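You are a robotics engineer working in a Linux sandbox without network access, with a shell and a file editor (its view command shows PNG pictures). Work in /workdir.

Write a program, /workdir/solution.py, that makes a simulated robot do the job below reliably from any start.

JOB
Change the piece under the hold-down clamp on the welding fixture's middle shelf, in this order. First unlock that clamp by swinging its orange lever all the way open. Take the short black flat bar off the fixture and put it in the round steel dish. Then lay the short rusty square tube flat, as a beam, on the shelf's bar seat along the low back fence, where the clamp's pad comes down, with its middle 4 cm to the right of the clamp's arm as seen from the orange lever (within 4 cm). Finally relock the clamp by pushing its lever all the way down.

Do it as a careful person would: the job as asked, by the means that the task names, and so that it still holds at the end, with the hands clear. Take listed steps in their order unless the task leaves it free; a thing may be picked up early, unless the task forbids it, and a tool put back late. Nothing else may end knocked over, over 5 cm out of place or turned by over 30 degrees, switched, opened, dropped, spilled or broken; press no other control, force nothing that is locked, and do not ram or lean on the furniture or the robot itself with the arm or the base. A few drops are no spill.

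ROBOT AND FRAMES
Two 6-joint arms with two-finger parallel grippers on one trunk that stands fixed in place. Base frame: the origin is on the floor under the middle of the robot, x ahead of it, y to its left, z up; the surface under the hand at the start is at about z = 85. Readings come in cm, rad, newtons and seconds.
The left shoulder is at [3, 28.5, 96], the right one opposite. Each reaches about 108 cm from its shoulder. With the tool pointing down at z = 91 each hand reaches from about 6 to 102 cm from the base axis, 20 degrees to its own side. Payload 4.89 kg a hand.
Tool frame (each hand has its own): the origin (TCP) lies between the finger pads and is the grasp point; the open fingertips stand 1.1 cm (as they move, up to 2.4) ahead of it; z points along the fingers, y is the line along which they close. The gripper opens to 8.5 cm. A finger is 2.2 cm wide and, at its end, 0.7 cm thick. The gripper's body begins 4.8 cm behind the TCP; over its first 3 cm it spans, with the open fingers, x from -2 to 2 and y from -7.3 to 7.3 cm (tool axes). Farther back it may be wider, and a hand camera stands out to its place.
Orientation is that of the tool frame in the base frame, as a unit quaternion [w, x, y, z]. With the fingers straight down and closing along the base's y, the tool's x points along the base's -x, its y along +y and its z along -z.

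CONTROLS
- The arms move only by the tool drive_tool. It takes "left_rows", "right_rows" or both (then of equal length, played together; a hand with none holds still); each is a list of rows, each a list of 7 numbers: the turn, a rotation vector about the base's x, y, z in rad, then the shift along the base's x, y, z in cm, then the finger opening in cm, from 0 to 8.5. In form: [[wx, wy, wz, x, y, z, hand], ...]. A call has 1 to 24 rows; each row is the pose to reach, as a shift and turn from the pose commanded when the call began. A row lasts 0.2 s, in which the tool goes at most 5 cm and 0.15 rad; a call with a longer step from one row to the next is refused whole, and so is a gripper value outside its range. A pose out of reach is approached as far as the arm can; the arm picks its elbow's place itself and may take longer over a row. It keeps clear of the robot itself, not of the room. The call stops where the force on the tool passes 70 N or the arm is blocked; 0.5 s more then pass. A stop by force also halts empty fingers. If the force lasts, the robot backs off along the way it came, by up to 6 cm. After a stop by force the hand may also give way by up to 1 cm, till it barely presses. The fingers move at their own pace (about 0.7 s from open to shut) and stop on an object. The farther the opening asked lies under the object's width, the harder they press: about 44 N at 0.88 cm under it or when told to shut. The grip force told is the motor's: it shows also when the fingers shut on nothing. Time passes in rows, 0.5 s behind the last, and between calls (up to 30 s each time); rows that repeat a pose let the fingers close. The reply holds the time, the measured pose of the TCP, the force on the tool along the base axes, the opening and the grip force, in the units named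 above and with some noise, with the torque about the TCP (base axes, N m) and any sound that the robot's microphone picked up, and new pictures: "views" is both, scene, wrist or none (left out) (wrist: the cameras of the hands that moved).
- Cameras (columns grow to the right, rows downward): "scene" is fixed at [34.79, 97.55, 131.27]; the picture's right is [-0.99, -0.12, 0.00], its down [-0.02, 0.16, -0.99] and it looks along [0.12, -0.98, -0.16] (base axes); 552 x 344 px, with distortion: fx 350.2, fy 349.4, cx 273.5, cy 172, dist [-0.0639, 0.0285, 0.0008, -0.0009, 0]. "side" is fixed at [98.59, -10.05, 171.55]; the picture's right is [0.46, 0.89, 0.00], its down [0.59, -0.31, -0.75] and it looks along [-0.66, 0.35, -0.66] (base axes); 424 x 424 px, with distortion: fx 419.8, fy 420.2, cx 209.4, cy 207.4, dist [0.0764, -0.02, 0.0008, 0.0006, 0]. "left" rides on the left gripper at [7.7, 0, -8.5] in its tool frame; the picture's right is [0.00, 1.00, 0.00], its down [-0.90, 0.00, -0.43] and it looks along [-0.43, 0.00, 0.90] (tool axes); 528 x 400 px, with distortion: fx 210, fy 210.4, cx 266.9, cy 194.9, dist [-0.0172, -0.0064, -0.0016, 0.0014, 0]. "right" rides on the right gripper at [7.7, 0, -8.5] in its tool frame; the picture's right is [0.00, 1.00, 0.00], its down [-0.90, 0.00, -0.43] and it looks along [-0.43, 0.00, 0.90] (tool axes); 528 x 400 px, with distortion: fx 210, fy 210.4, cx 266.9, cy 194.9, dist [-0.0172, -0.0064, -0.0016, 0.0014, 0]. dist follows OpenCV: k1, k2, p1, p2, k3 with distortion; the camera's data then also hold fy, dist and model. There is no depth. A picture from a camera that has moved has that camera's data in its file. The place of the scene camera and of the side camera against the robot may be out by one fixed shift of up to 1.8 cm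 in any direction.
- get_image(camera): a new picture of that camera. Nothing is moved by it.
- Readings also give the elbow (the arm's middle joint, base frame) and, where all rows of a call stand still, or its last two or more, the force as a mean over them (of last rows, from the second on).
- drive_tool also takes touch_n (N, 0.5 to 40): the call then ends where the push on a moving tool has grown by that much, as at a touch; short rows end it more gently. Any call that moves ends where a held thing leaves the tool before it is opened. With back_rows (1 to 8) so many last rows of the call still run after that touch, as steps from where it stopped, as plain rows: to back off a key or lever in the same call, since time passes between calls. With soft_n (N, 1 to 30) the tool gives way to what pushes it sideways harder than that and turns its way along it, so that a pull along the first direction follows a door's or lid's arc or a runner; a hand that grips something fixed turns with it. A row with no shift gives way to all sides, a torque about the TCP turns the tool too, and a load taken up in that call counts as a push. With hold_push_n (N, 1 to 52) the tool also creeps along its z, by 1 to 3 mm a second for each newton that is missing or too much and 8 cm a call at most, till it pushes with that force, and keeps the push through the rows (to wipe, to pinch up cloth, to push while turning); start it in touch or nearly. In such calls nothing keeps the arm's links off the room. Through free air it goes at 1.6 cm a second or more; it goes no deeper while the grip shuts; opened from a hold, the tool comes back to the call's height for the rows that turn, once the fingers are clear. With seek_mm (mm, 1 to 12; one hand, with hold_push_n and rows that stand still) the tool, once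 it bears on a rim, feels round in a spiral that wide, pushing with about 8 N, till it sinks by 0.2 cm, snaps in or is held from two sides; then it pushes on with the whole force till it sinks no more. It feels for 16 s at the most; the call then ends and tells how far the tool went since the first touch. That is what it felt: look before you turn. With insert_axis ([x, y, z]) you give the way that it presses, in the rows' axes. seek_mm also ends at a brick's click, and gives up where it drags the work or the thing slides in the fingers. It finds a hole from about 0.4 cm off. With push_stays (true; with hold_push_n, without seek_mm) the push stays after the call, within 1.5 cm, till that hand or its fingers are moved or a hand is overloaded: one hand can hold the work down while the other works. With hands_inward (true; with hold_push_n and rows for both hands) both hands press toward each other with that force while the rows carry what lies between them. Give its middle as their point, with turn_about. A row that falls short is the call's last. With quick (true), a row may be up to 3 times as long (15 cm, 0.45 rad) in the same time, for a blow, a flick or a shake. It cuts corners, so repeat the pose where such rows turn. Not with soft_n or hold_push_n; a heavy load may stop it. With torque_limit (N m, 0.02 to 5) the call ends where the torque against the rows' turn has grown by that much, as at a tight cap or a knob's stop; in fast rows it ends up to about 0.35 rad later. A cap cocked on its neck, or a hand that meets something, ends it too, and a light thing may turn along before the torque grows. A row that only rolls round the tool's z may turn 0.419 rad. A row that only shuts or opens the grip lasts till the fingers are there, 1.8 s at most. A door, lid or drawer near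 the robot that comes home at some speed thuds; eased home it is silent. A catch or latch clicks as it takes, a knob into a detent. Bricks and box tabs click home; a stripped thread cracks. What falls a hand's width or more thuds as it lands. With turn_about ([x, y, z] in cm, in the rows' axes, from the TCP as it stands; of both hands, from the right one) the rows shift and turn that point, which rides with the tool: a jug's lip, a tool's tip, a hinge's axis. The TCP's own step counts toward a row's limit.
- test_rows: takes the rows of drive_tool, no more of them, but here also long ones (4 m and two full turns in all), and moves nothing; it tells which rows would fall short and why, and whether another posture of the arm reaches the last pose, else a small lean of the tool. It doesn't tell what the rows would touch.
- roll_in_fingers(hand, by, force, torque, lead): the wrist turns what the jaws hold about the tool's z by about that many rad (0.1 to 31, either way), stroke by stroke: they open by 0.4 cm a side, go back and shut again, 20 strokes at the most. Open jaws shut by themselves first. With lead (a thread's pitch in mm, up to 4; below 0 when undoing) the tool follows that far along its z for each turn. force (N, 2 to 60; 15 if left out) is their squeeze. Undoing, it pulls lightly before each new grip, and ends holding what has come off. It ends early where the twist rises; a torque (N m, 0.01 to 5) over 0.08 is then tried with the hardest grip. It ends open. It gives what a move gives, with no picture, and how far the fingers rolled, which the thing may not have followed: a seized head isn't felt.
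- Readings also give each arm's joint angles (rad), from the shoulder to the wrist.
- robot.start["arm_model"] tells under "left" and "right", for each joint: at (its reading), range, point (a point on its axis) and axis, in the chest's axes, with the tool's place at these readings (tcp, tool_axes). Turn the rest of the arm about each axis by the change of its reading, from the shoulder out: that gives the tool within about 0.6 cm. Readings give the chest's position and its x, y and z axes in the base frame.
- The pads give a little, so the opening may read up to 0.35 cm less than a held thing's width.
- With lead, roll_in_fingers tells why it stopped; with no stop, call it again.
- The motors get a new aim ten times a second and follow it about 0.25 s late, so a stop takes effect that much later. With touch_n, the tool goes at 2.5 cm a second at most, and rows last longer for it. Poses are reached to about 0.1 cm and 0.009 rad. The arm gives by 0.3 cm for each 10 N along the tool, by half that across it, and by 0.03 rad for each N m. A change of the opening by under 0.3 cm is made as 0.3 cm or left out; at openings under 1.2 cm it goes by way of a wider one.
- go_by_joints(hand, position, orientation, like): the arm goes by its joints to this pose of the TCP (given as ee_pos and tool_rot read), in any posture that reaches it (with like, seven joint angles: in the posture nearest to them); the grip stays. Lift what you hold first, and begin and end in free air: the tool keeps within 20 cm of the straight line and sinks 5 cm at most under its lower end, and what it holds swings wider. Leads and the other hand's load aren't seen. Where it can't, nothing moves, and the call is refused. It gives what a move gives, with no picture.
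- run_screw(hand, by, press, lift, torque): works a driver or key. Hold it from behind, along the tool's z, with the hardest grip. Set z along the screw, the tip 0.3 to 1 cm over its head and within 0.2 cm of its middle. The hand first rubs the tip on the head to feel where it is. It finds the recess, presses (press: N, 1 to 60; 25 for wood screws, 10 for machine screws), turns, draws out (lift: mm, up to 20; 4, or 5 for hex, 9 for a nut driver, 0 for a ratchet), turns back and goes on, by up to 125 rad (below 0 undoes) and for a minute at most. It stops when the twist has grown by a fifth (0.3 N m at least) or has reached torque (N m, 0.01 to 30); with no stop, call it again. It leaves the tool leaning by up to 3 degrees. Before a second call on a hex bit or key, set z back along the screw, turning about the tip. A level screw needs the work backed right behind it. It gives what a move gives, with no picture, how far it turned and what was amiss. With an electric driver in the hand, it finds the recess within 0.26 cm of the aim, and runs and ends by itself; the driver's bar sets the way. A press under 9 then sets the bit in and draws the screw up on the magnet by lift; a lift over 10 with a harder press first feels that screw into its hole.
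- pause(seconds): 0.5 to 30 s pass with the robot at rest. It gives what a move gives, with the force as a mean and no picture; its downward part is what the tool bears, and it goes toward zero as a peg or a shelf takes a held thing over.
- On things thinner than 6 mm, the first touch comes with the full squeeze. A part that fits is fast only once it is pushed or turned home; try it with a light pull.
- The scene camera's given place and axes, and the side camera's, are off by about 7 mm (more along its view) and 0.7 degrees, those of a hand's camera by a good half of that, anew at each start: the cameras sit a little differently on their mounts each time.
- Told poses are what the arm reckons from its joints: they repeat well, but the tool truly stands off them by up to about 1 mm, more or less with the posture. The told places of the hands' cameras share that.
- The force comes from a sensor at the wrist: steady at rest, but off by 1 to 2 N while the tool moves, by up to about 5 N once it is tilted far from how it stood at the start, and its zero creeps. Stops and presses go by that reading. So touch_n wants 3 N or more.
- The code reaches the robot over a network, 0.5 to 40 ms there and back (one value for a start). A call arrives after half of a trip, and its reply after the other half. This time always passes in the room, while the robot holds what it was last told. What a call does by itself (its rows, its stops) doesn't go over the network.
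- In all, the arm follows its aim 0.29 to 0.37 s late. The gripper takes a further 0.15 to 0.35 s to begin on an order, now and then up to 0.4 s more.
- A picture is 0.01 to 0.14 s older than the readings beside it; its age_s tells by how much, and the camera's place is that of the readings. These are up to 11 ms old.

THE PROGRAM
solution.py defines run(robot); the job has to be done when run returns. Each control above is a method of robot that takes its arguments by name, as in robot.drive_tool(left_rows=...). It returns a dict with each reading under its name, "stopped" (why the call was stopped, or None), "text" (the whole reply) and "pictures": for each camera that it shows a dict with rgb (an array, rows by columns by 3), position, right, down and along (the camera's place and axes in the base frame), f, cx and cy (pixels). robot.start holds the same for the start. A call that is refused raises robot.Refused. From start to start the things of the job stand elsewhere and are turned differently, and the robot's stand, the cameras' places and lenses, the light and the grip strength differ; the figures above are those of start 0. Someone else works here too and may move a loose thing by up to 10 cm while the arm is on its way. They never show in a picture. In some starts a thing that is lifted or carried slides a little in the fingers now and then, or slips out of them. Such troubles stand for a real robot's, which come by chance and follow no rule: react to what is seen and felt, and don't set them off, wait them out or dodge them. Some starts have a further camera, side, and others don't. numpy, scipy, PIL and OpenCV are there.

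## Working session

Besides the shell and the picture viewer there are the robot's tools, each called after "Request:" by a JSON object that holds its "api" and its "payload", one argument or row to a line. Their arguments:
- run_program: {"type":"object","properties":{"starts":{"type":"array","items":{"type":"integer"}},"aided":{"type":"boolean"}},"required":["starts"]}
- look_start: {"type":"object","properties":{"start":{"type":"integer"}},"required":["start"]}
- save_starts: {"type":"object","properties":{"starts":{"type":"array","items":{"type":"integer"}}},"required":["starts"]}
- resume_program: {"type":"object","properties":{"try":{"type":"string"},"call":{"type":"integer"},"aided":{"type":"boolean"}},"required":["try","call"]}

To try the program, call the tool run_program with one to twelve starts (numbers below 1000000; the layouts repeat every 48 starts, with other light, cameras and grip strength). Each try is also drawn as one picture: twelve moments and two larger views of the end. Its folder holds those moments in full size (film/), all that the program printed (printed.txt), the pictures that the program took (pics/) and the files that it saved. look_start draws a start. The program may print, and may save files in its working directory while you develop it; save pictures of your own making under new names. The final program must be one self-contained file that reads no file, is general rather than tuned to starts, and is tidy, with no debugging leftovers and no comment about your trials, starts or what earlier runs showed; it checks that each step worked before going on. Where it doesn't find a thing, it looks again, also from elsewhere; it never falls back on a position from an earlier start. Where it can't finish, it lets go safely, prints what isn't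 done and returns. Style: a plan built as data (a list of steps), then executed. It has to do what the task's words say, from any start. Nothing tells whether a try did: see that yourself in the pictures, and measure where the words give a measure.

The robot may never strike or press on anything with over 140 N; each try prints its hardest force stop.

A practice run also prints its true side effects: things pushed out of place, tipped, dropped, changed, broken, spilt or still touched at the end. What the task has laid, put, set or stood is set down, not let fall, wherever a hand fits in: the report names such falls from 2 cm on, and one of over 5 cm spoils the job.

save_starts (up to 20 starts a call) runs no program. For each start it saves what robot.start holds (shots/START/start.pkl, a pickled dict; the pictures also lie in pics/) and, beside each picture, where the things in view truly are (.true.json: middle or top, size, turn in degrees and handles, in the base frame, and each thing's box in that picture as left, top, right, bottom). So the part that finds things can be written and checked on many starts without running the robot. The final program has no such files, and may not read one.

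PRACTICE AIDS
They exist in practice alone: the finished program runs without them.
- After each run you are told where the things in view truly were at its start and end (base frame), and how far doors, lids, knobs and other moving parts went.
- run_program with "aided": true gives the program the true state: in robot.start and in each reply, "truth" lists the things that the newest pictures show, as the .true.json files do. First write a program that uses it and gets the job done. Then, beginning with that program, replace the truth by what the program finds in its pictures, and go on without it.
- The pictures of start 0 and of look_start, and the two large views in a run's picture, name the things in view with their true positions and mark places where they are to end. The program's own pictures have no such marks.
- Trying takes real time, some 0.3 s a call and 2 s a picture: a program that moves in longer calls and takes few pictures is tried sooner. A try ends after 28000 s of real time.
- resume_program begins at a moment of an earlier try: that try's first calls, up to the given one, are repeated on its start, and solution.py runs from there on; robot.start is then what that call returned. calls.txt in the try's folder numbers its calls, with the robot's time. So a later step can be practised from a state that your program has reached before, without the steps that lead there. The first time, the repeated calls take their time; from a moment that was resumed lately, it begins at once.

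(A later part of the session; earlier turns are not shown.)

Request:
{"api": "run_program", "payload": {
  "starts": [3,13,32,47],
  "aided": true
}}

```text
start 3: the program ran to its end; ended at 294 s after 135 calls; force stops 0; side effects: none; picture: runs/011_start3/film.png
truly, at the start (base frame, cm): middle clamp lever middle [77.8, 13.8, 116.8], turned to -0.0 degrees (shut 0.0, open 58.0); flat bar middle [94.0, 10.0, 112.9], turned -90.0 degrees; steel parts dish middle [65.4, -9.2, 87.1], turned 141.0 degrees; rusty tube end middle [70.4, 14.7, 86.3], turned 80.0 degrees; crossbar seat top [95.4, 15.1, 112.3], turned -90.0 degrees
truly, at the end (base frame, cm): middle clamp lever middle [79.1, 13.8, 123.9], turned to 57.8 degrees (shut 0.0, open 58.0); flat bar middle [94.5, 13.0, 112.9], turned -90.0 degrees; steel parts dish middle [65.4, -9.2, 87.1], turned 141.0 degrees; rusty tube end middle [70.4, 14.7, 86.3], turned 80.0 degrees; crossbar seat top [95.4, 15.1, 112.3], turned -90.0 degrees
truly, parts that move: middle clamp lever turns from 0 (shut) to 58 (open) degrees: -0 at the start, -0 to 58 on the way, 57.8 at the end; middle clamp bar turns from -1 (shut) to 82 (open) degrees: -0 at the start, -0 to 79.8 on the way, 79.2 at the end; right clamp bar turns from -1 (shut) to 82 (open) degrees: 0 at the start, 0 to 0 on the way, -0 at the end; right push clamp plunger slides from -1 (shut) to 14 (open) mm: 0 at the start, 0 to 0 on the way, 0 at the end; right push clamp lever turns from 0 (shut) to 98 (open) degrees: 0 at the start, 0 to 0 on the way, 0 at the end; right clamp lever turns from 0 (shut) to 58 (open) degrees: -0 at the start, -0 to -0 on the way, 0 at the end; left clamp bar turns from -1 (shut) to 82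 (open) degrees: 0 at the start, 0 to 0 on the way, -0 at the end; left push clamp lever turns from 0 (shut) to 98 (open) degrees: 98 at the start, 98 to 98 on the way, 98 at the end
Trying to put the flat bar in the dish: the fingers did not close squarely on the flat bar.
Trying to put the flat bar in the dish: the fingers did not close squarely on the flat bar.
Trying to put the flat bar in the dish: the fingers did not close squarely on the flat bar.
Trying to put the flat bar in the dish: the fingers did not close squarely on the flat bar.
Trying to put the flat bar in the dish: the fingers did not close squarely on the flat bar.
Trying to put the flat bar in the dish: the fingers did not close squarely on the flat bar.
Trying to put the flat bar in the dish: the fingers did not close squarely on the flat bar.
Trying to put the flat bar in the dish: the fingers did not close squarely on the flat bar.
Trying to put the flat bar in the dish: the fingers did not close squarely on the flat bar.
Trying to put the flat bar in the dish: the fingers did not close squarely on the flat bar.
Trying to put the flat bar in the dish: the fingers did not close squarely on the flat bar.
Trying to put the flat bar in the dish: the fingers did not close squarely on the flat bar.
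Trying to put the flat bar in the dish: the fingers did not close squarely on the flat bar.
Trying to put the flat bar in the dish: the fingers did not close squarely on the flat bar.
Not done: put the flat bar in the dish; lay the tube on the bar seat; relock the middle clamp; take the hands away.
clock 293.9 calls 135 cpu 11.9

start 13: the program ran to its end; ended at 207 s after 75 calls; force stops 0; side effects: flat bar is still touched; picture: runs/011_start13/film.png
truly, at the start (base frame, cm): middle clamp lever middle [62.8, 8.8, 116.8], turned to -0.0 degrees (shut 0.0, open 58.0); flat bar middle [79.0, 5.0, 112.9], turned -90.0 degrees; steel parts dish middle [49.9, -9.3, 87.1], turned -126.0 degrees; rusty tube end middle [52.6, 17.2, 86.3], turned 0.0 degrees; crossbar seat top [80.4, 10.1, 112.3], turned -90.0 degrees; right clamp bar middle [76.3, -21.0, 138.7], turned to 0.0 degrees (shut -1.0, open 82.0)
truly, at the end (base frame, cm): middle clamp lever middle [64.1, 8.8, 123.9], turned to 57.8 degrees (shut 0.0, open 58.0); flat bar middle [72.5, -2.4, 115.4], turned -90.0 degrees; steel parts dish middle [49.9, -9.3, 87.1], turned -126.0 degrees; rusty tube end middle [52.6, 17.2, 86.3], turned 0.0 degrees; crossbar seat top [80.4, 10.1, 112.3], turned -90.0 degrees; middle clamp bar middle [72.2, 8.8, 122.4], turned to 79.3 degrees (shut -1.0, open 82.0); foot plate middle [80.9, -17.6, 104.8], turned -90.0 degrees; welding fixture middle [78.7, 9.8, 115.6], turned -90.0 degrees; right clamp bar middle [76.3, -21.0, 138.7], turned to -0.0 degrees (shut -1.0, open 82.0); knurled table bolt middle [72.5, -7.5, 86.2], turned -90.0 degrees; knurled table bolt middle [82.5, -2.5, 86.2], turned -90.0 degrees; right clamp lever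 middle [77.9, -34.5, 138.7], turned to 0.0 degrees (shut 0.0, open 58.0); torch trigger middle [104.2, -6.5, 86.8], slid to -0.0 (shut 0.0, open 0.5)
truly, parts that move: middle clamp lever turns from 0 (shut) to 58 (open) degrees: -0 at the start, -0 to 58 on the way, 57.8 at the end; right clamp bar turns from -1 (shut) to 82 (open) degrees: 0 at the start, 0 to 0 on the way, -0 at the end; middle clamp bar turns from -1 (shut) to 82 (open) degrees: -0 at the start, -0 to 79.8 on the way, 79.3 at the end; right clamp lever turns from 0 (shut) to 58 (open) degrees: -0 at the start, -0 to -0 on the way, 0 at the end; left clamp bar turns from -1 (shut) to 82 (open) degrees: 0 at the start, 0 to 0 on the way, -0 at the end; left push clamp lever turns from 0 (shut) to 98 (open) degrees: 98 at the start, 98 to 98 on the way, 98 at the end; torch trigger slides from 0 (shut) to 5 (open) mm: -0 at the start, -0 to -0 on the way, -0 at the end; left clamp lever turns from 0 (shut) to 58 (open) degrees: 0 at the start, 0 to 0 on the way, 0 at the end
Trying to put the flat bar in the dish: there is no free way for the left arm.
Trying to put the flat bar in the dish: there is no free way for the left arm.
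Trying to put the flat bar in the dish: there is no free way for the left arm.
Trying to put the flat bar in the dish: there is no free way for the left arm.
Trying to put the flat bar in the dish: there is no free way for the left arm.
Trying to put the flat bar in the dish: there is no free way for the left arm.
Trying to put the flat bar in the dish: there is no free way for the left arm.
Trying to put the flat bar in the dish: there is no free way for the left arm.
Trying to put the flat bar in the dish: there is no free way for the left arm.
Trying to put the flat bar in the dish: there is no free way for the left arm.
Trying to put the flat bar in the dish: there is no free way for the left arm.
Trying to put the flat bar in the dish: there is no free way for the left arm.
Trying to put the flat bar in the dish: there is no free way for the left arm.
While withdrawing: there is no free way for the left arm.
While withdrawing: there is no free way for the left arm.
While withdrawing: there is no free way for the left arm.
Not done: put the flat bar in the dish; lay the tube on the bar seat; relock the middle clamp; take the hands away.
clock 207.3 calls 75 cpu 50.6

start 32: the program ran to its end; ended at 284 s after 117 calls; force stops 0; side effects: none; picture: runs/011_start32/film.png
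truly, at the start (base frame, cm): middle clamp lever middle [42.8, 18.8, 116.8], turned to -0.0 degrees (shut 0.0, open 58.0); flat bar middle [59.0, 15.0, 112.9], turned -90.0 degrees; steel parts dish middle [27.1, -26.6, 87.1], turned 83.0 degrees; rusty tube end middle [33.5, 9.5, 86.3], turned 162.0 degrees; crossbar seat top [60.4, 20.1, 112.3], turned -90.0 degrees; right clamp bar middle [56.3, -11.0, 138.7], turned to 0.0 degrees (shut -1.0, open 82.0); right push clamp plunger middle [61.1, -10.6, 133.5], slid to 0.0 (shut -0.1, open 1.4); left clamp bar middle [56.3, 51.2, 138.1], turned to 0.0 degrees (shut -1.0, open 82.0); right clamp lever middle [57.9, -24.5, 138.7], turned to -0.0 degrees (shut 0.0, open 58.0); left push clamp lever middle [57.1, 53.6, 133.6], turned to 98.0 degrees (shut 0.0, open 98.0); middle clamp bar middle [56.4, 18.8, 118.2], turned to -0.0 degrees (shut -1.0, open 82.0); left push clamp plunger middle [61.1, 52.0, 133.6], slid to 1.21 (shut -0.1, open 1.4); foot plate middle [60.9, -7.6, 104.8], turned -90.0 degrees; left clamp lever middle [57.9, 64.7, 138.1], turned to -0.0 degrees (shut 0.0, open 58.0)
truly, at the end (base frame, cm): middle clamp lever middle [42.8, 18.8, 116.8], turned to -0.0 degrees (shut 0.0, open 58.0); flat bar middle [27.1, -26.6, 87.4], turned -120.0 degrees; steel parts dish middle [27.1, -26.6, 87.1], turned 83.0 degrees; rusty tube end middle [60.4, 14.8, 113.6], turned -90.0 degrees; crossbar seat top [60.4, 20.1, 112.3], turned -90.0 degrees; left clamp bar middle [56.3, 51.2, 138.1], turned to -0.0 degrees (shut -1.0, open 82.0); left push clamp lever middle [57.1, 53.6, 133.6], turned to 98.0 degrees (shut 0.0, open 98.0); left push clamp plunger middle [61.1, 52.0, 133.6], slid to 1.21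 (shut -0.1, open 1.4); left clamp lever middle [57.9, 64.7, 138.1], turned to 0.0 degrees (shut 0.0, open 58.0); right clamp lever middle [57.9, -24.5, 138.7], turned to 0.0 degrees (shut 0.0, open 58.0); foot plate middle [27.8, -45.5, 91.3], turned -87.0 degrees; foot plate middle [28.3, -45.2, 90.7], turned -90.0 degrees; foot plate middle [28.0, -45.3, 90.1], turned -90.0 degrees; foot plate middle [27.5, -45.1, 89.5], turned -88.0 degrees
truly, parts that move: middle clamp lever turns from 0 (shut) to 58 (open) degrees: -0 at the start, -0 to 58 on the way, -0 at the end; right clamp bar turns from -1 (shut) to 82 (open) degrees: 0 at the start, 0 to 0 on the way, -0 at the end; right push clamp plunger slides from -1 (shut) to 14 (open) mm: 0 at the start, 0 to 0 on the way, 0 at the end; left clamp bar turns from -1 (shut) to 82 (open) degrees: 0 at the start, 0 to 0 on the way, -0 at the end; right clamp lever turns from 0 (shut) to 58 (open) degrees: -0 at the start, -0 to -0 on the way, 0 at the end; left push clamp lever turns from 0 (shut) to 98 (open) degrees: 98 at the start, 98 to 98 on the way, 98 at the end; middle clamp bar turns from -1 (shut) to 82 (open) degrees: -0 at the start, -0 to 79.8 on the way, 0 at the end; left push clamp plunger slides from -1 (shut) to 14 (open) mm: 12.1 at the start, 12.1 to 12.1 on the way, 12.1 at the end
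clock 283.8 calls 117 cpu 15.7

start 47: the program ran to its end; ended at 158 s after 54 calls; force stops 0; side effects: none; picture: runs/011_start47/film.png
truly, at the start (base frame, cm): middle clamp lever middle [42.8, 18.8, 116.8], turned to -0.0 degrees (shut 0.0, open 58.0); flat bar middle [59.0, 15.0, 112.9], turned -90.0 degrees; steel parts dish middle [32.3, -25.7, 87.1], turned -145.0 degrees; rusty tube end middle [39.2, 10.7, 86.3], turned 107.0 degrees; crossbar seat top [60.4, 20.1, 112.3], turned -90.0 degrees; right clamp bar middle [56.3, -11.0, 138.7], turned to 0.0 degrees (shut -1.0, open 82.0); right push clamp lever middle [59.7, -18.6, 133.5], turned to 0.0 degrees (shut 0.0, open 98.0); right clamp lever middle [57.9, -24.5, 138.7], turned to -0.0 degrees (shut 0.0, open 58.0); middle clamp bar middle [56.4, 18.8, 118.2], turned to -0.0 degrees (shut -1.0, open 82.0); left clamp bar middle [56.3, 51.2, 138.1], turned to 0.0 degrees (shut -1.0, open 82.0); foot plate middle [60.9, -7.6, 104.8], turned -90.0 degrees; left push clamp lever middle [57.1, 53.6, 133.6], turned to 98.0 degrees (shut 0.0, open 98.0); left push clamp plunger middle [61.1, 52.0, 133.6], slid to 1.21 (shut -0.1, open 1.4); welding fixture middle [58.7, 19.8, 115.6], turned -90.0 degrees
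truly, at the end (base frame, cm): middle clamp lever middle [44.1, 18.8, 123.9], turned to 57.7 degrees (shut 0.0, open 58.0); flat bar middle [32.3, -25.7, 87.2], turned 0.0 degrees; steel parts dish middle [32.3, -25.7, 87.1], turned -145.0 degrees; rusty tube end middle [39.2, 10.7, 86.3], turned 107.0 degrees; crossbar seat top [60.4, 20.1, 112.3], turned -90.0 degrees; foot plate middle [28.3, -45.2, 90.7], turned -90.0 degrees; foot plate middle [27.7, -45.5, 91.3], turned -87.0 degrees; foot plate middle [28.0, -45.3, 90.1], turned -90.0 degrees; foot plate middle [28.3, -45.0, 88.9], turned -89.0 degrees; foot plate middle [27.5, -45.1, 89.5], turned -88.0 degrees; foot plate middle [28.1, -45.1, 88.3], turned -92.0 degrees; foot plate middle [27.6, -45.2, 87.7], turned -92.0 degrees; foot plate middle [27.4, -45.3, 87.1], turned -91.0 degrees; foot plate middle [28.1, -45.2, 86.5], turned -92.0 degrees; foot plate middle [27.8, -45.1, 85.9], turned -88.0 degrees; foot plate middle [27.6, -45.1, 85.3], turned -90.0 degrees
truly, parts that move: middle clamp lever turns from 0 (shut) to 58 (open) degrees: -0 at the start, -0 to 57.9 on the way, 57.7 at the end; right clamp bar turns from -1 (shut) to 82 (open) degrees: 0 at the start, 0 to 0 on the way, -0 at the end; right push clamp lever turns from 0 (shut) to 98 (open) degrees: 0 at the start, 0 to 0 on the way, 0 at the end; right clamp lever turns from 0 (shut) to 58 (open) degrees: -0 at the start, -0 to -0 on the way, 0 at the end; middle clamp bar turns from -1 (shut) to 82 (open) degrees: -0 at the start, -0 to 79.6 on the way, 79 at the end; left clamp bar turns from -1 (shut) to 82 (open) degrees: 0 at the start, 0 to 0 on the way, -0 at the end; left push clamp lever turns from 0 (shut) to 98 (open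) degrees: 98 at the start, 98 to 98 on the way, 98 at the end; left push clamp plunger slides from -1 (shut) to 14 (open) mm: 12.1 at the start, 12.1 to 12.1 on the way, 12.1 at the end
Trying to lay the tube on the bar seat: there is no free way for the left arm.
Trying to lay the tube on the bar seat: there is no free way for the left arm.
Trying to lay the tube on the bar seat: there is no free way for the left arm.
Trying to lay the tube on the bar seat: there is no free way for the left arm.
Trying to lay the tube on the bar seat: there is no free way for the left arm.
Trying to lay the tube on the bar seat: there is no free way for the left arm.
Trying to lay the tube on the bar seat: there is no free way for the left arm.
Trying to lay the tube on the bar seat: there is no free way for the left arm.
Trying to lay the tube on the bar seat: there is no free way for the left arm.
Trying to lay the tube on the bar seat: there is no free way for the left arm.
Trying to lay the tube on the bar seat: there is no free way for the left arm.
Trying to lay the tube on the bar seat: there is no free way for the left arm.
Trying to lay the tube on the bar seat: there is no free way for the left arm.
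Trying to lay the tube on the bar seat: there is no free way for the left arm.
While withdrawing: there is no free way for the left arm.
While withdrawing: there is no free way for the left arm.
While withdrawing: there is no free way for the left arm.
Not done: lay the tube on the bar seat; relock the middle clamp; take the hands away.
clock 158.4 calls 54 cpu 74.5
```

```bash
cd /workdir; head -60 runs/011_start3/log.txt | cut -c1-220; echo ......; head -50 runs/011_start13/log.txt | tail -32| cut -c1-220; echo ....; grep -v "^Trying" runs/011_start47/log.txt | tail -22 | cut -c1-220
```

```text
    look [1]
    look [2]
    travel [5] right at [-60.84 -59.77  14.89] err [ 0.06  0.03 -0.01] F [-0.4 -0.2  0.3] w 8.52 z [ 0.  0. -1.] clk 4.5
    travel [6] left at [-27.53   4.26  -3.67] err [-0.03 -0.02  0.04] F [0.3 0.9 0.2] w 8.52 z [ 0.26 -0.   -0.97] clk 8.0
    look [7]
    travel [8] left at [-20.25 -13.95  -2.03] err [-0.03  0.05 -0.  ] F [ 0.6  0.5 -0.2] w 8.52 z [-0.  0. -1.] clk 11.1
    look [9]
    travel [10] left at [-27.5  -34.29  -3.73] err [ 0.   -0.01 -0.02] F [ 0.6  0.2 -0.1] w 8.52 z [ 0.26  0.   -0.96] clk 14.2
    look [11]
    travel [12] left at [-7.12 -8.    5.36] err [ 0.08  0.01 -0.  ] F [ 0.4 -0.8  1.7] w 8.52 z [ 0.67  0.34 -0.66] clk 18.0
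    look [13]
    travel [14] left at [-4.81 -1.32  8.41] err [-0.02  0.   -0.02] F [1.4 0.6 0. ] w 8.52 z [ 0.5  -0.01 -0.86] clk 22.7
    look [15]
    lever -0.0
    true square tube (array([-14.5,   0.9, -32.8]), 80.0, 0)
    true flat bar (array([ 9.1, -3.8, -6.2]), -90.0, 0)
Done: find the fixture.
    travel [17] left at [-17.65  -0.01  -1.21] err [-0.01 -0.01 -0.03] F [3.6 1.1 1.9] w 4.04 z [ 0.98  0.   -0.21] clk 28.6
    feel False [18] left at [-10.79  -0.01  -2.64] err [ 0.   -0.01 -0.  ] F [3.5  1.22 1.61] w 4.04
    fingers 0.0 [20] left at [-10.79  -0.02  -2.64] err [ 0.   -0.02 -0.  ] F [3.15 0.63 1.56] w 1.16 ff 28.9
    feel False [21] left at [-8.55  0.    7.14] err [-0.07  0.   -0.04] F [-2.24 -0.33 -2.51] w 1.16
      [22] stop: stopped in row 17 (left hand): touch [] F [0.4, -0.6, -1.3]
    feel True [22] left at [-7.84 -0.03  7.85] err [0. 0. 0.] F [ 0.4 -0.6 -1.3] w 1.16
    fingers 4.0 [24] left at [-7.85 -0.03  7.84] err [0. 0. 0.] F [0.3  0.55 0.32] w 4.0 ff 0.0
    feel False [25] left at [-9.94 -0.01 14.56] err [-0.05  0.03  0.02] F [1.17 0.55 0.06] w 4.0
    travel [26] left at [-12.9   -4.83  14.79] err [ 0.07 -0.03 -0.01] F [ 1.1 -0.5  2.2] w 8.52 z [ 0.47  0.34 -0.82] clk 56.5
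    look [27]
    lever 57.8
Done: unlock the middle clamp.
    SLIDE flat bar [ 9.1 -3.8 -6.2] right grip [ 7.   -0.86 -0.  ] z [-0.45  0.89  0.  ] spot [ 9.1 -6.7 -6.2]
    travel [30] left at [-60.98  32.25  14.89] err [-0.08  0.05 -0.01] F [0.4 0.  0.3] w 8.52 z [ 0.01  0.   -1.  ] clk 66.0
    travel [34] right at [  2.71 -13.78  -6.16] err [-0.03  0.02  0.04] F [-6.   6.8 -0.6] w 3.44 z [0.89 0.45 0.  ] clk 79.4
    feel False [35] right at [  8.19 -10.79  -6.21] err [-0.05  0.01 -0.01] F [-6.33  6.75 -0.68] w 3.44
    fingers 0.0 [37] right at [  8.19 -10.79  -6.21] err [-0.05  0.01 -0.01] F [-6.55  6.65 -0.76] w 0.0 ff 23.4
    fingers 3.4 [39] right at [  8.19 -10.79  -6.21] err [0. 0. 0.] F [-6.57  6.65 -0.74] w 3.4 ff 0.1
    feel False [40] right at [  2.74 -13.8   -6.18] err [ 0.   -0.    0.02] F [-5.92  7.03 -1.14] w 3.4
Trying to put the flat bar in the dish: the fingers did not close squarely on the flat bar.
    SLIDE flat bar [ 9.1 -3.8 -6.2] right grip [ 7.   -0.86 -0.  ] z [-0.45  0.89  0.  ] spot [ 9.1 -6.7 -6.2]
    travel [41] right at [  2.75 -13.82  -6.18] err [ 0.01 -0.02  0.02] F [-6.2  7.4 -0.7] w 3.4 z [0.89 0.46 0.  ] clk 94.2
    feel False [42] right at [  8.28 -10.82  -6.18] err [ 0.04 -0.02  0.02] F [-5.95  7.08 -0.67] w 3.4
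    fingers 0.0 [44] right at [  8.28 -10.82  -6.18] err [ 0.04 -0.02  0.02] F [-5.99  7.   -0.74] w 0.0 ff 23.4
    fingers 3.4 [46] right at [  8.28 -10.82  -6.18] err [0. 0. 0.] F [-6.    7.   -0.74] w 3.4 ff 0.0
    feel False [47] right at [  2.77 -13.77  -6.21] err [ 0.03  0.03 -0.01] F [-5.58  7.21 -0.78] w 3.4
Trying to put the flat bar in the dish: the fingers did not close squarely on the flat bar.
    SLIDE flat bar [ 9.1 -3.8 -6.2] right grip [ 7.   -0.86 -0.  ] z [-0.45  0.89  0.  ] spot [ 9.1 -6.7 -6.2]
    travel [48] right at [  2.65 -13.78  -6.18] err [-0.09  0.02  0.02] F [-5.7  7.  -1. ] w 3.4 z [ 0.89  0.45 -0.01] clk 108.8
    feel False [49] right at [  8.17 -10.82  -6.17] err [-0.07 -0.02  0.03] F [-5.96  6.92 -0.7 ] w 3.4
    fingers 0.0 [51] right at [  8.17 -10.82  -6.17] err [-0.07 -0.02  0.03] F [-6.16  6.86 -0.74] w 0.0 ff 23.5
    fingers 3.4 [53] right at [  8.17 -10.82  -6.17] err [0. 0. 0.] F [-6.19  6.84 -0.71] w 3.4 ff 0.1
    feel False [54] right at [  2.8  -13.84  -6.22] err [ 0.06 -0.04 -0.02] F [-5.86  6.89 -0.95] w 3.4
Trying to put the flat bar in the dish: the fingers did not close squarely on the flat bar.
    SLIDE flat bar [ 9.1 -3.8 -6.2] right grip [ 7.   -0.86 -0.  ] z [-0.45  0.89  0.  ] spot [ 9.1 -6.7 -6.2]
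    travel [55] right at [  2.66 -13.74  -6.22] err [-0.08  0.06 -0.02] F [-6.1  7.1 -0.9] w 3.4 z [0.89 0.45 0.  ] clk 123.3
    feel False [56] right at [  8.23 -10.74  -6.24] err [-0.01  0.06 -0.04] F [-5.96  6.7  -0.74] w 3.4
    fingers 0.0 [58] right at [  8.22 -10.75  -6.2 ] err [-0.02  0.05  0.  ] F [-6.29  6.39 -0.86] w 0.0 ff 23.5
    fingers 3.4 [60] right at [  8.22 -10.75  -6.2 ] err [0. 0. 0.] F [-6.29  6.38 -0.85] w 3.4 ff 0.0
    feel False [61] right at [  2.73 -13.79  -6.19] err [-0.01  0.01  0.01] F [-5.67  7.16 -0.52] w 3.4
Trying to put the flat bar in the dish: the fingers did not close squarely on the flat bar.
    SLIDE flat bar [ 9.1 -3.8 -6.2] right grip [ 7.   -0.86 -0.  ] z [-0.45  0.89  0.  ] spot [ 9.1 -6.7 -6.2]
    travel [62] right at [  2.72 -13.77  -6.19] err [-0.02  0.03  0.01] F [-5.8  7.  -0.6] w 3.4 z [ 0.89  0.45 -0.  ] clk 137.7
......
    feel False [20] left at [-10.8    0.01  -2.61] err [-0.04  0.01 -0.06] F [-0.12  1.34  1.14] w 4.05
    fingers 0.0 [22] left at [-10.81  -0.01  -2.6 ] err [-0.05 -0.01 -0.05] F [-0.42  0.23  0.9 ] w 1.16 ff 36.8
    feel False [23] left at [-8.6   0.02  7.16] err [-0.21  0.02 -0.05] F [-4.83 -0.6  -0.27] w 1.16
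      [24] stop: stopped in row 17 (left hand): touch [] F [-0.2, 0.0, -1.1]
    feel True [24] left at [-7.88  0.    7.89] err [0. 0. 0.] F [-0.2  0.  -1.1] w 1.16
    fingers 4.0 [26] left at [-7.8  -0.01  7.89] err [0. 0. 0.] F [-0.5   0.21 -0.49] w 4.0 ff 0.1
    feel False [27] left at [-7.81  0.07 13.73] err [-0.16  0.09 -1.16] F [-0.2 -0.2  0.3] w 4.0
    travel [28] left at [-13.01  -4.78  14.78] err [-0.04  0.02 -0.02] F [0.5 0.2 1.6] w 8.53 z [ 0.47  0.34 -0.82] clk 63.8
    look [29]
    lever 58.0
Done: unlock the middle clamp.
    SLIDE flat bar [ 9.1 -3.8 -6.2] right grip [ 7.   -0.86 -0.  ] z [-0.45  0.89  0.  ] spot [ 9.1 -6.7 -6.2]
    travel [31] left at [-45.83  37.15  14.9 ] err [ 0.07 -0.05  0.  ] F [-0.3 -0.2  0.9] w 8.53 z [ 0. -0. -1.] clk 71.5
    travel [34] right at [  2.74 -13.78  -6.22] err [ 0.    0.02 -0.02] F [ 0.1 -0.2  0.5] w 3.4 z [ 0.89  0.45 -0.  ] clk 81.6
    feel False [35] right at [  8.19 -10.8   -6.2 ] err [-0.05 -0.    0.  ] F [ 0.03 -0.23  0.66] w 3.4
    fingers 0.0 [37] right at [  8.19 -10.8   -6.16] err [-0.05 -0.    0.04] F [ 0.11 -0.26  2.45] w 1.2 ff 36.4
    feel False [38] right at [  8.22 -13.67  -6.16] err [-0.02  0.03  0.04] F [-0.02  1.1   0.67] w 1.2
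    fingers 3.4 [40] right at [  8.22 -13.67  -6.16] err [0. 0. 0.] F [0.05 0.68 0.55] w 3.44 ff 0.0
    feel False [41] right at [  2.74 -16.71  -6.27] err [ 0.   -0.01 -0.07] F [-0.11  0.97  0.48] w 3.44
    travel [44] right at [-45.91 -54.81  14.93] err [-0.01 -0.01  0.03] F [ 0.5 -0.5  0.4] w 3.44 z [ 0.01 -0.   -1.  ] clk 109.0
    travel [48] left at [ 1.69 -6.15  6.53] err [-0.07  0.06  0.01] F [-0.1  0.9  1.3] w 8.53 z [ 0.5  -0.   -0.87] clk 119.8
    look [49]
    true flat bar (array([ 9.1, -6.7, -6.2]), -90.0, 0)
   PLAN flat bar left grip [ 4.5  -1.97 -0.  ] z [-0.39  0.92  0.  ] spot [-19.    24.   -32.41]
    LIFT flat bar [ 9.1 -6.7 -6.2] left grip [ 4.5  -1.97 -0.  ] z [-0.39  0.92  0.  ] spot [-19.    24.   -32.41]
    travel [51] left at [  1.6  -14.28  -6.2 ] err [-0.03 -0.08  0.  ] F [0.  0.2 1.7] w 3.44 z [ 0.92  0.39 -0.  ] clk 127.1
    feel False [52] left at [  7.2  -11.21  -6.19] err [ 0.07 -0.01  0.01] F [-0.18  1.07  0.62] w 3.44
    fingers 0.0 [54] left at [  7.19 -11.22  -6.15] err [ 0.06 -0.02  0.05] F [0.5  0.63 2.2 ] w 1.2 ff 36.2
    feel False [55] left at [  6.43 -12.21  -4.22] err [-0.   -0.01 -0.02] F [-0.66  1.24 -2.83] w 1.2
    feel False [56] left at [  0.66 -15.72  -3.66] err [ 0.03 -0.02  0.04] F [ 0.16  1.3  -2.36] w 1.2
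Trying to put the flat bar in the dish: there is no free way for the left arm.
Trying to put the flat bar in the dish: there is no free way for the left arm.
....
   PLAN square tube left grip [0.   0.   1.58] z [-0.45  0.   -0.89] spot [-19.   -12.   -32.85]
    LIFT square tube [-10.7   -8.1  -32.85] left grip [0.   0.   1.58] z [-0.45  0.   -0.89] spot [-19.   -12.   -32.85]
   PLAN square tube left grip [0.   0.   1.58] z [-0.45  0.   -0.89] spot [-19.   -12.   -32.85]
    LIFT square tube [-10.7   -8.1  -32.85] left grip [0.   0.   1.58] z [-0.45  0.   -0.89] spot [-19.   -12.   -32.85]
   PLAN square tube left grip [0.   0.   1.58] z [-0.45  0.   -0.89] spot [-19.   -12.   -32.85]
    LIFT square tube [-10.7   -8.1  -32.85] left grip [0.   0.   1.58] z [-0.45  0.   -0.89] spot [-19.   -12.   -32.85]
   PLAN square tube left grip [0.   0.   1.58] z [-0.45  0.   -0.89] spot [-19.   -12.   -32.85]
    LIFT square tube [-10.7   -8.1  -32.85] left grip [0.   0.   1.58] z [-0.45  0.   -0.89] spot [-19.   -12.   -32.85]
   PLAN square tube left grip [0.   0.   1.58] z [-0.45  0.   -0.89] spot [-19.   -12.   -32.85]
    LIFT square tube [-10.7   -8.1  -32.85] left grip [0.   0.   1.58] z [-0.45  0.   -0.89] spot [-19.   -12.   -32.85]
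   PLAN square tube left grip [0.   0.   1.58] z [-0.45  0.   -0.89] spot [-19.   -12.   -32.85]
    LIFT square tube [-10.7   -8.1  -32.85] left grip [0.   0.   1.58] z [-0.45  0.   -0.89] spot [-19.   -12.   -32.85]
   PLAN square tube left grip [0.   0.   1.58] z [-0.45  0.   -0.89] spot [-19.   -12.   -32.85]
    LIFT square tube [-10.7   -8.1  -32.85] left grip [0.   0.   1.58] z [-0.45  0.   -0.89] spot [-19.   -12.   -32.85]
   PLAN square tube left grip [0.   0.   1.58] z [-0.45  0.   -0.89] spot [-19.   -12.   -32.85]
    LIFT square tube [-10.7   -8.1  -32.85] left grip [0.   0.   1.58] z [-0.45  0.   -0.89] spot [-19.   -12.   -32.85]
While withdrawing: there is no free way for the left arm.
While withdrawing: there is no free way for the left arm.
While withdrawing: there is no free way for the left arm.
    travel [54] right at [-25.88 -64.8   14.85] err [ 0.02  0.   -0.05] F [-0.3 -0.4 -0.7] w 8.52 z [ 0.  0. -1.] clk 158.4
Not done: lay the tube on the bar seat; relock the middle clamp; take the hands away.
clock 158.4 calls 54 cpu 74.5
```

```bash
cd /workdir; grep -n -A8 "SLIDE" runs/010_start3/printed.txt | head -14 | cut -c1-200; ls runs/011_start3 runs/011_start3/film; cat dev/t_plan.py; cat dev/summ.py dev/lv.py; sed -n 25,40p runs/011_start3/calls.txt | cut -c1-200
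```

```text
30:    SLIDE flat bar [ 9.1 -3.8 -6.2] right grip [ 7.   -0.86 -0.  ] z [-0.45  0.89  0.  ] spot [ 9.1 -6.7 -6.2]
31-    travel [30] left at [-60.91  32.18  14.89] err [-0.01 -0.02 -0.01] F [0.6 0.2 0.1] w 8.52 z [ 0. -0. -1.] clk 66.1
32-    travel [34] right at [  2.73 -13.82  -6.22] err [-0.01 -0.02 -0.02] F [-6.2  6.8 -0.9] w 3.44 z [0.89 0.45 0.01] clk 79.5
33-    feel False [35] right at [  8.15 -10.86  -6.18] err [-0.09 -0.06  0.02] F [-6.39  6.74 -0.79] w 3.44
34-    fingers 0.0 [37] right at [  8.24 -10.81  -6.21] err [ 0.   -0.01 -0.01] F [-6.03  6.77 -0.74] w 1.2 ff 28.6
35-    feel False [38] right at [  8.18 -13.68  -6.23] err [-0.06  0.02 -0.03] F [-6.21  8.69 -1.07] w 1.2
36-    fingers 3.4 [40] right at [  8.18 -13.68  -6.23] err [0. 0. 0.] F [-6.01  7.8  -1.2 ] w 3.44 ff 0.0
37-    feel False [41] right at [  2.81 -16.72  -6.12] err [ 0.07 -0.02  0.08] F [-6.04  7.2  -0.55] w 3.44
38-    travel [44] right at [-60.95 -59.83  14.84] err [-0.05 -0.03 -0.06] F [0.4 0.2 0.6] w 3.44 z [ 0.    0.01 -1.  ] clk 107.1
runs/011_start3:
calls.txt
film
film.png
log.txt
pics
printed.txt
solution.py
view_001.pkl
view_002.pkl
view_007.pkl
view_009.pkl
view_011.pkl
view_013.pkl
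view_015.pkl
view_027.pkl

runs/011_start3/film:
00_0s.png
01_14s.png
02_34s.png
03_61s.png
04_79s.png
05_98s.png
06_122s.png
07_144s.png
08_170s.png
09_210s.png
10_252s.png
11_294s.png
import pickle,numpy as np,sys,time
sys.path.insert(0,'/workdir/dev')
from summ import things
exec(''.join(open('/workdir/dev/parts/'+f).read() for f in('a_head.py','b_arm.py','d_moves.py')))
class R: pass
def setup(s):
    r=R(); r.start=pickle.load(open(f'/workdir/shots/{s}/start.pkl','rb')); T=things(s)
    arms=[Arm(r,'left'),Arm(r,'right')]; room=Room(arms); room.clamp=shift(*T['middle clamp lever']['pivot']); room.lever=LEVER_OPEN
    c=T['steel parts dish']['centre']; room.dish=shift(c[0],c[1],85)
    t=T['rusty tube end']; room.pieces[TUBE.name]=TUBE._replace(pose=shift(*t['centre'][:2],86.25)@turn('z',t['yaw']))
    room.pieces[BAR.name]=BAR._replace(pose=room.clamp@shift(9.1,-3.8,-6.2)@turn('z',90))
    return room,Planner(room)
def d(m,piece,room):
    if m is None: return 'NONE'
    g=m.hold.grip; t=room.local(piece.pose@g); e=room.local(m.spot@g)
    return f"{m.arm.side} c{m.cost:.1f} w{m.hold.width} al{g[0,3]:.1f} z{np.round(t[:3,2],2)}->{np.round(e[:3,2],2)} at{np.round(room.local(m.spot)[:3,3],1)}"
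def flat(p,m): return p._replace(pose=resting(p,shift(*m.spot[:3,3])@turn('z',heading(m.spot)),85))
def sim(s,rng=None):
    room,P=setup(s); t0=time.time(); bar=room.pieces[BAR.name]; out=[f'# {s} {room.clamp[:2,3]}']
    if rng is not None:
        while 1:
            a=shift(*rng.uniform(-7,7,2))@room.dish; t=room.pieces[TUBE.name]; b=shift(*rng.uniform(-7,7,2))@t.pose@turn('z',rng.uniform(0,180))
            la,lb=room.local(a)[:3,3],room.local(b)[:3,3]
            if -25<la[0]<-8 and la[1]>-52 and -27<lb[0]<-7 and np.linalg.norm((la-lb)[:2])>15: break
        room.dish=a; room.pieces[TUBE.name]=t._replace(pose=b); out.append(f'dish{np.round(la[:2])} tube{np.round(lb[:2])} {heading(b):.0f}')
    def say(k,m,p): out.append(k+' '+d(m,p,room))
    m=P.best_move(bar,P.dish_spots(bar))
    if m is None:
        m=P.best_relay(bar,P.dish_spots(bar))
        if m is None:
            m=P.best_slide(bar,shift(0,-3,0)@bar.pose); say('slide',m,bar)
            bar=bar._replace(pose=shift(0,-3,0)@bar.pose)
            m=P.best_relay(bar,P.dish_spots(bar))
        say('bar->table',m,bar)
        if m:
            bar=flat(bar,m); room.pieces[BAR.name]=bar
            m=P.best_move(bar,P.dish_spots(bar))
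    say('bar->dish',m,bar)
    if m: room.pieces[BAR.name]=bar._replace(pose=m.spot)
    tube=room.pieces[TUBE.name]
    m=P.best_move(tube,P.seat_spots(tube))
    if m is None:
        m=P.best_relay(tube,P.seat_spots(tube)); say('tube->table',m,tube)
        if m: tube=flat(tube,m); m=P.best_move(tube,P.seat_spots(tube))
    say('tube->seat',m,tube)
    if m and room.local(m.spot)[1,3]<-5:
        tube=tube._replace(pose=P.seat(tube,-6.2)); m=P.best_slide(tube,P.seat(tube,-4.2)); say('slide',m,tube)
    print(' | '.join(out),f'{time.time()-t0:.1f}s',flush=True)
def d(m,piece,room):
    if m is None: return 'NONE'
    g=m.hold.grip; t=room.local(piece.pose@g); e=room.local(m.spot@g)
    return f"{m.arm.side[0]} w{m.hold.width} al{abs(g[0,3]):.1f} ln{np.degrees(np.arcsin(-g[0,2]*np.sign(g[0,3] or 1))):.0f} {'H' if t[2,2]>-.5 else 'T'}{'H' if e[2,2]>-.5 else 'T'} {np.round(room.local(m.spot)[:2,3])}"
if __name__=='__main__':
  rnd=sys.argv[1]=='r'
  for s in [int(a) for a in sys.argv[1+rnd:]]: sim(s,np.random.default_rng(s) if rnd else None)
import json,glob,pickle,sys,os
def things(s):
    T={}
    for f in glob.glob(f'/workdir/shots/{s}/pics/*.true.json'):
        for t in json.load(open(f))['things']: T.setdefault(t['name'],t)
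    return T
if __name__=='__main__':
  names=set()
  for s in sorted(int(x) for x in os.listdir('/workdir/shots')):
    T=things(s); names|=set(T)
    d=pickle.load(open(f'/workdir/shots/{s}/start.pkl','rb'))
    L=T.get('middle clamp lever',{});B=T.get('flat bar',{});D=T.get('steel parts dish',{});U=T.get('rusty tube end',{});S=T.get('crossbar seat',{})
    print(s,'lev',L.get('pivot'),L.get('axis'),L.get('now'),L.get('shut_open'),'bar',B.get('centre'),B.get('yaw'),B.get('size'),'dish',D.get('centre'),D.get('size'),'tube',U.get('centre'),U.get('yaw'),U.get('size'),'seat',S.get('top'),S.get('yaw'),len(d['pictures']))
  print(names)
import pickle,glob,sys,numpy as np
sys.path.insert(0,'/workdir/dev')
from cam import *; from mont import mont
def pv(run,n):
    return pickle.load(open(glob.glob(f'/workdir/runs/{run}*/view_{n:03d}.pkl')[0],'rb'))
def cv_(run,n): return Cam(pv(run,n)['pic'])
25 51.5 s drive_tool
26 56.5 s drive_tool
27 56.5 s get_image
28 60.7 s drive_tool
29 64.2 s drive_tool
30 66.0 s drive_tool
31 68.8 s drive_tool
32 72.9 s drive_tool
33 77.0 s drive_tool
34 79.4 s drive_tool
35 83.1 s drive_tool
36 84.6 s drive_tool
37 85.9 s drive_tool
38 87.6 s drive_tool
39 88.8 s drive_tool
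40 92.5 s drive_tool
```

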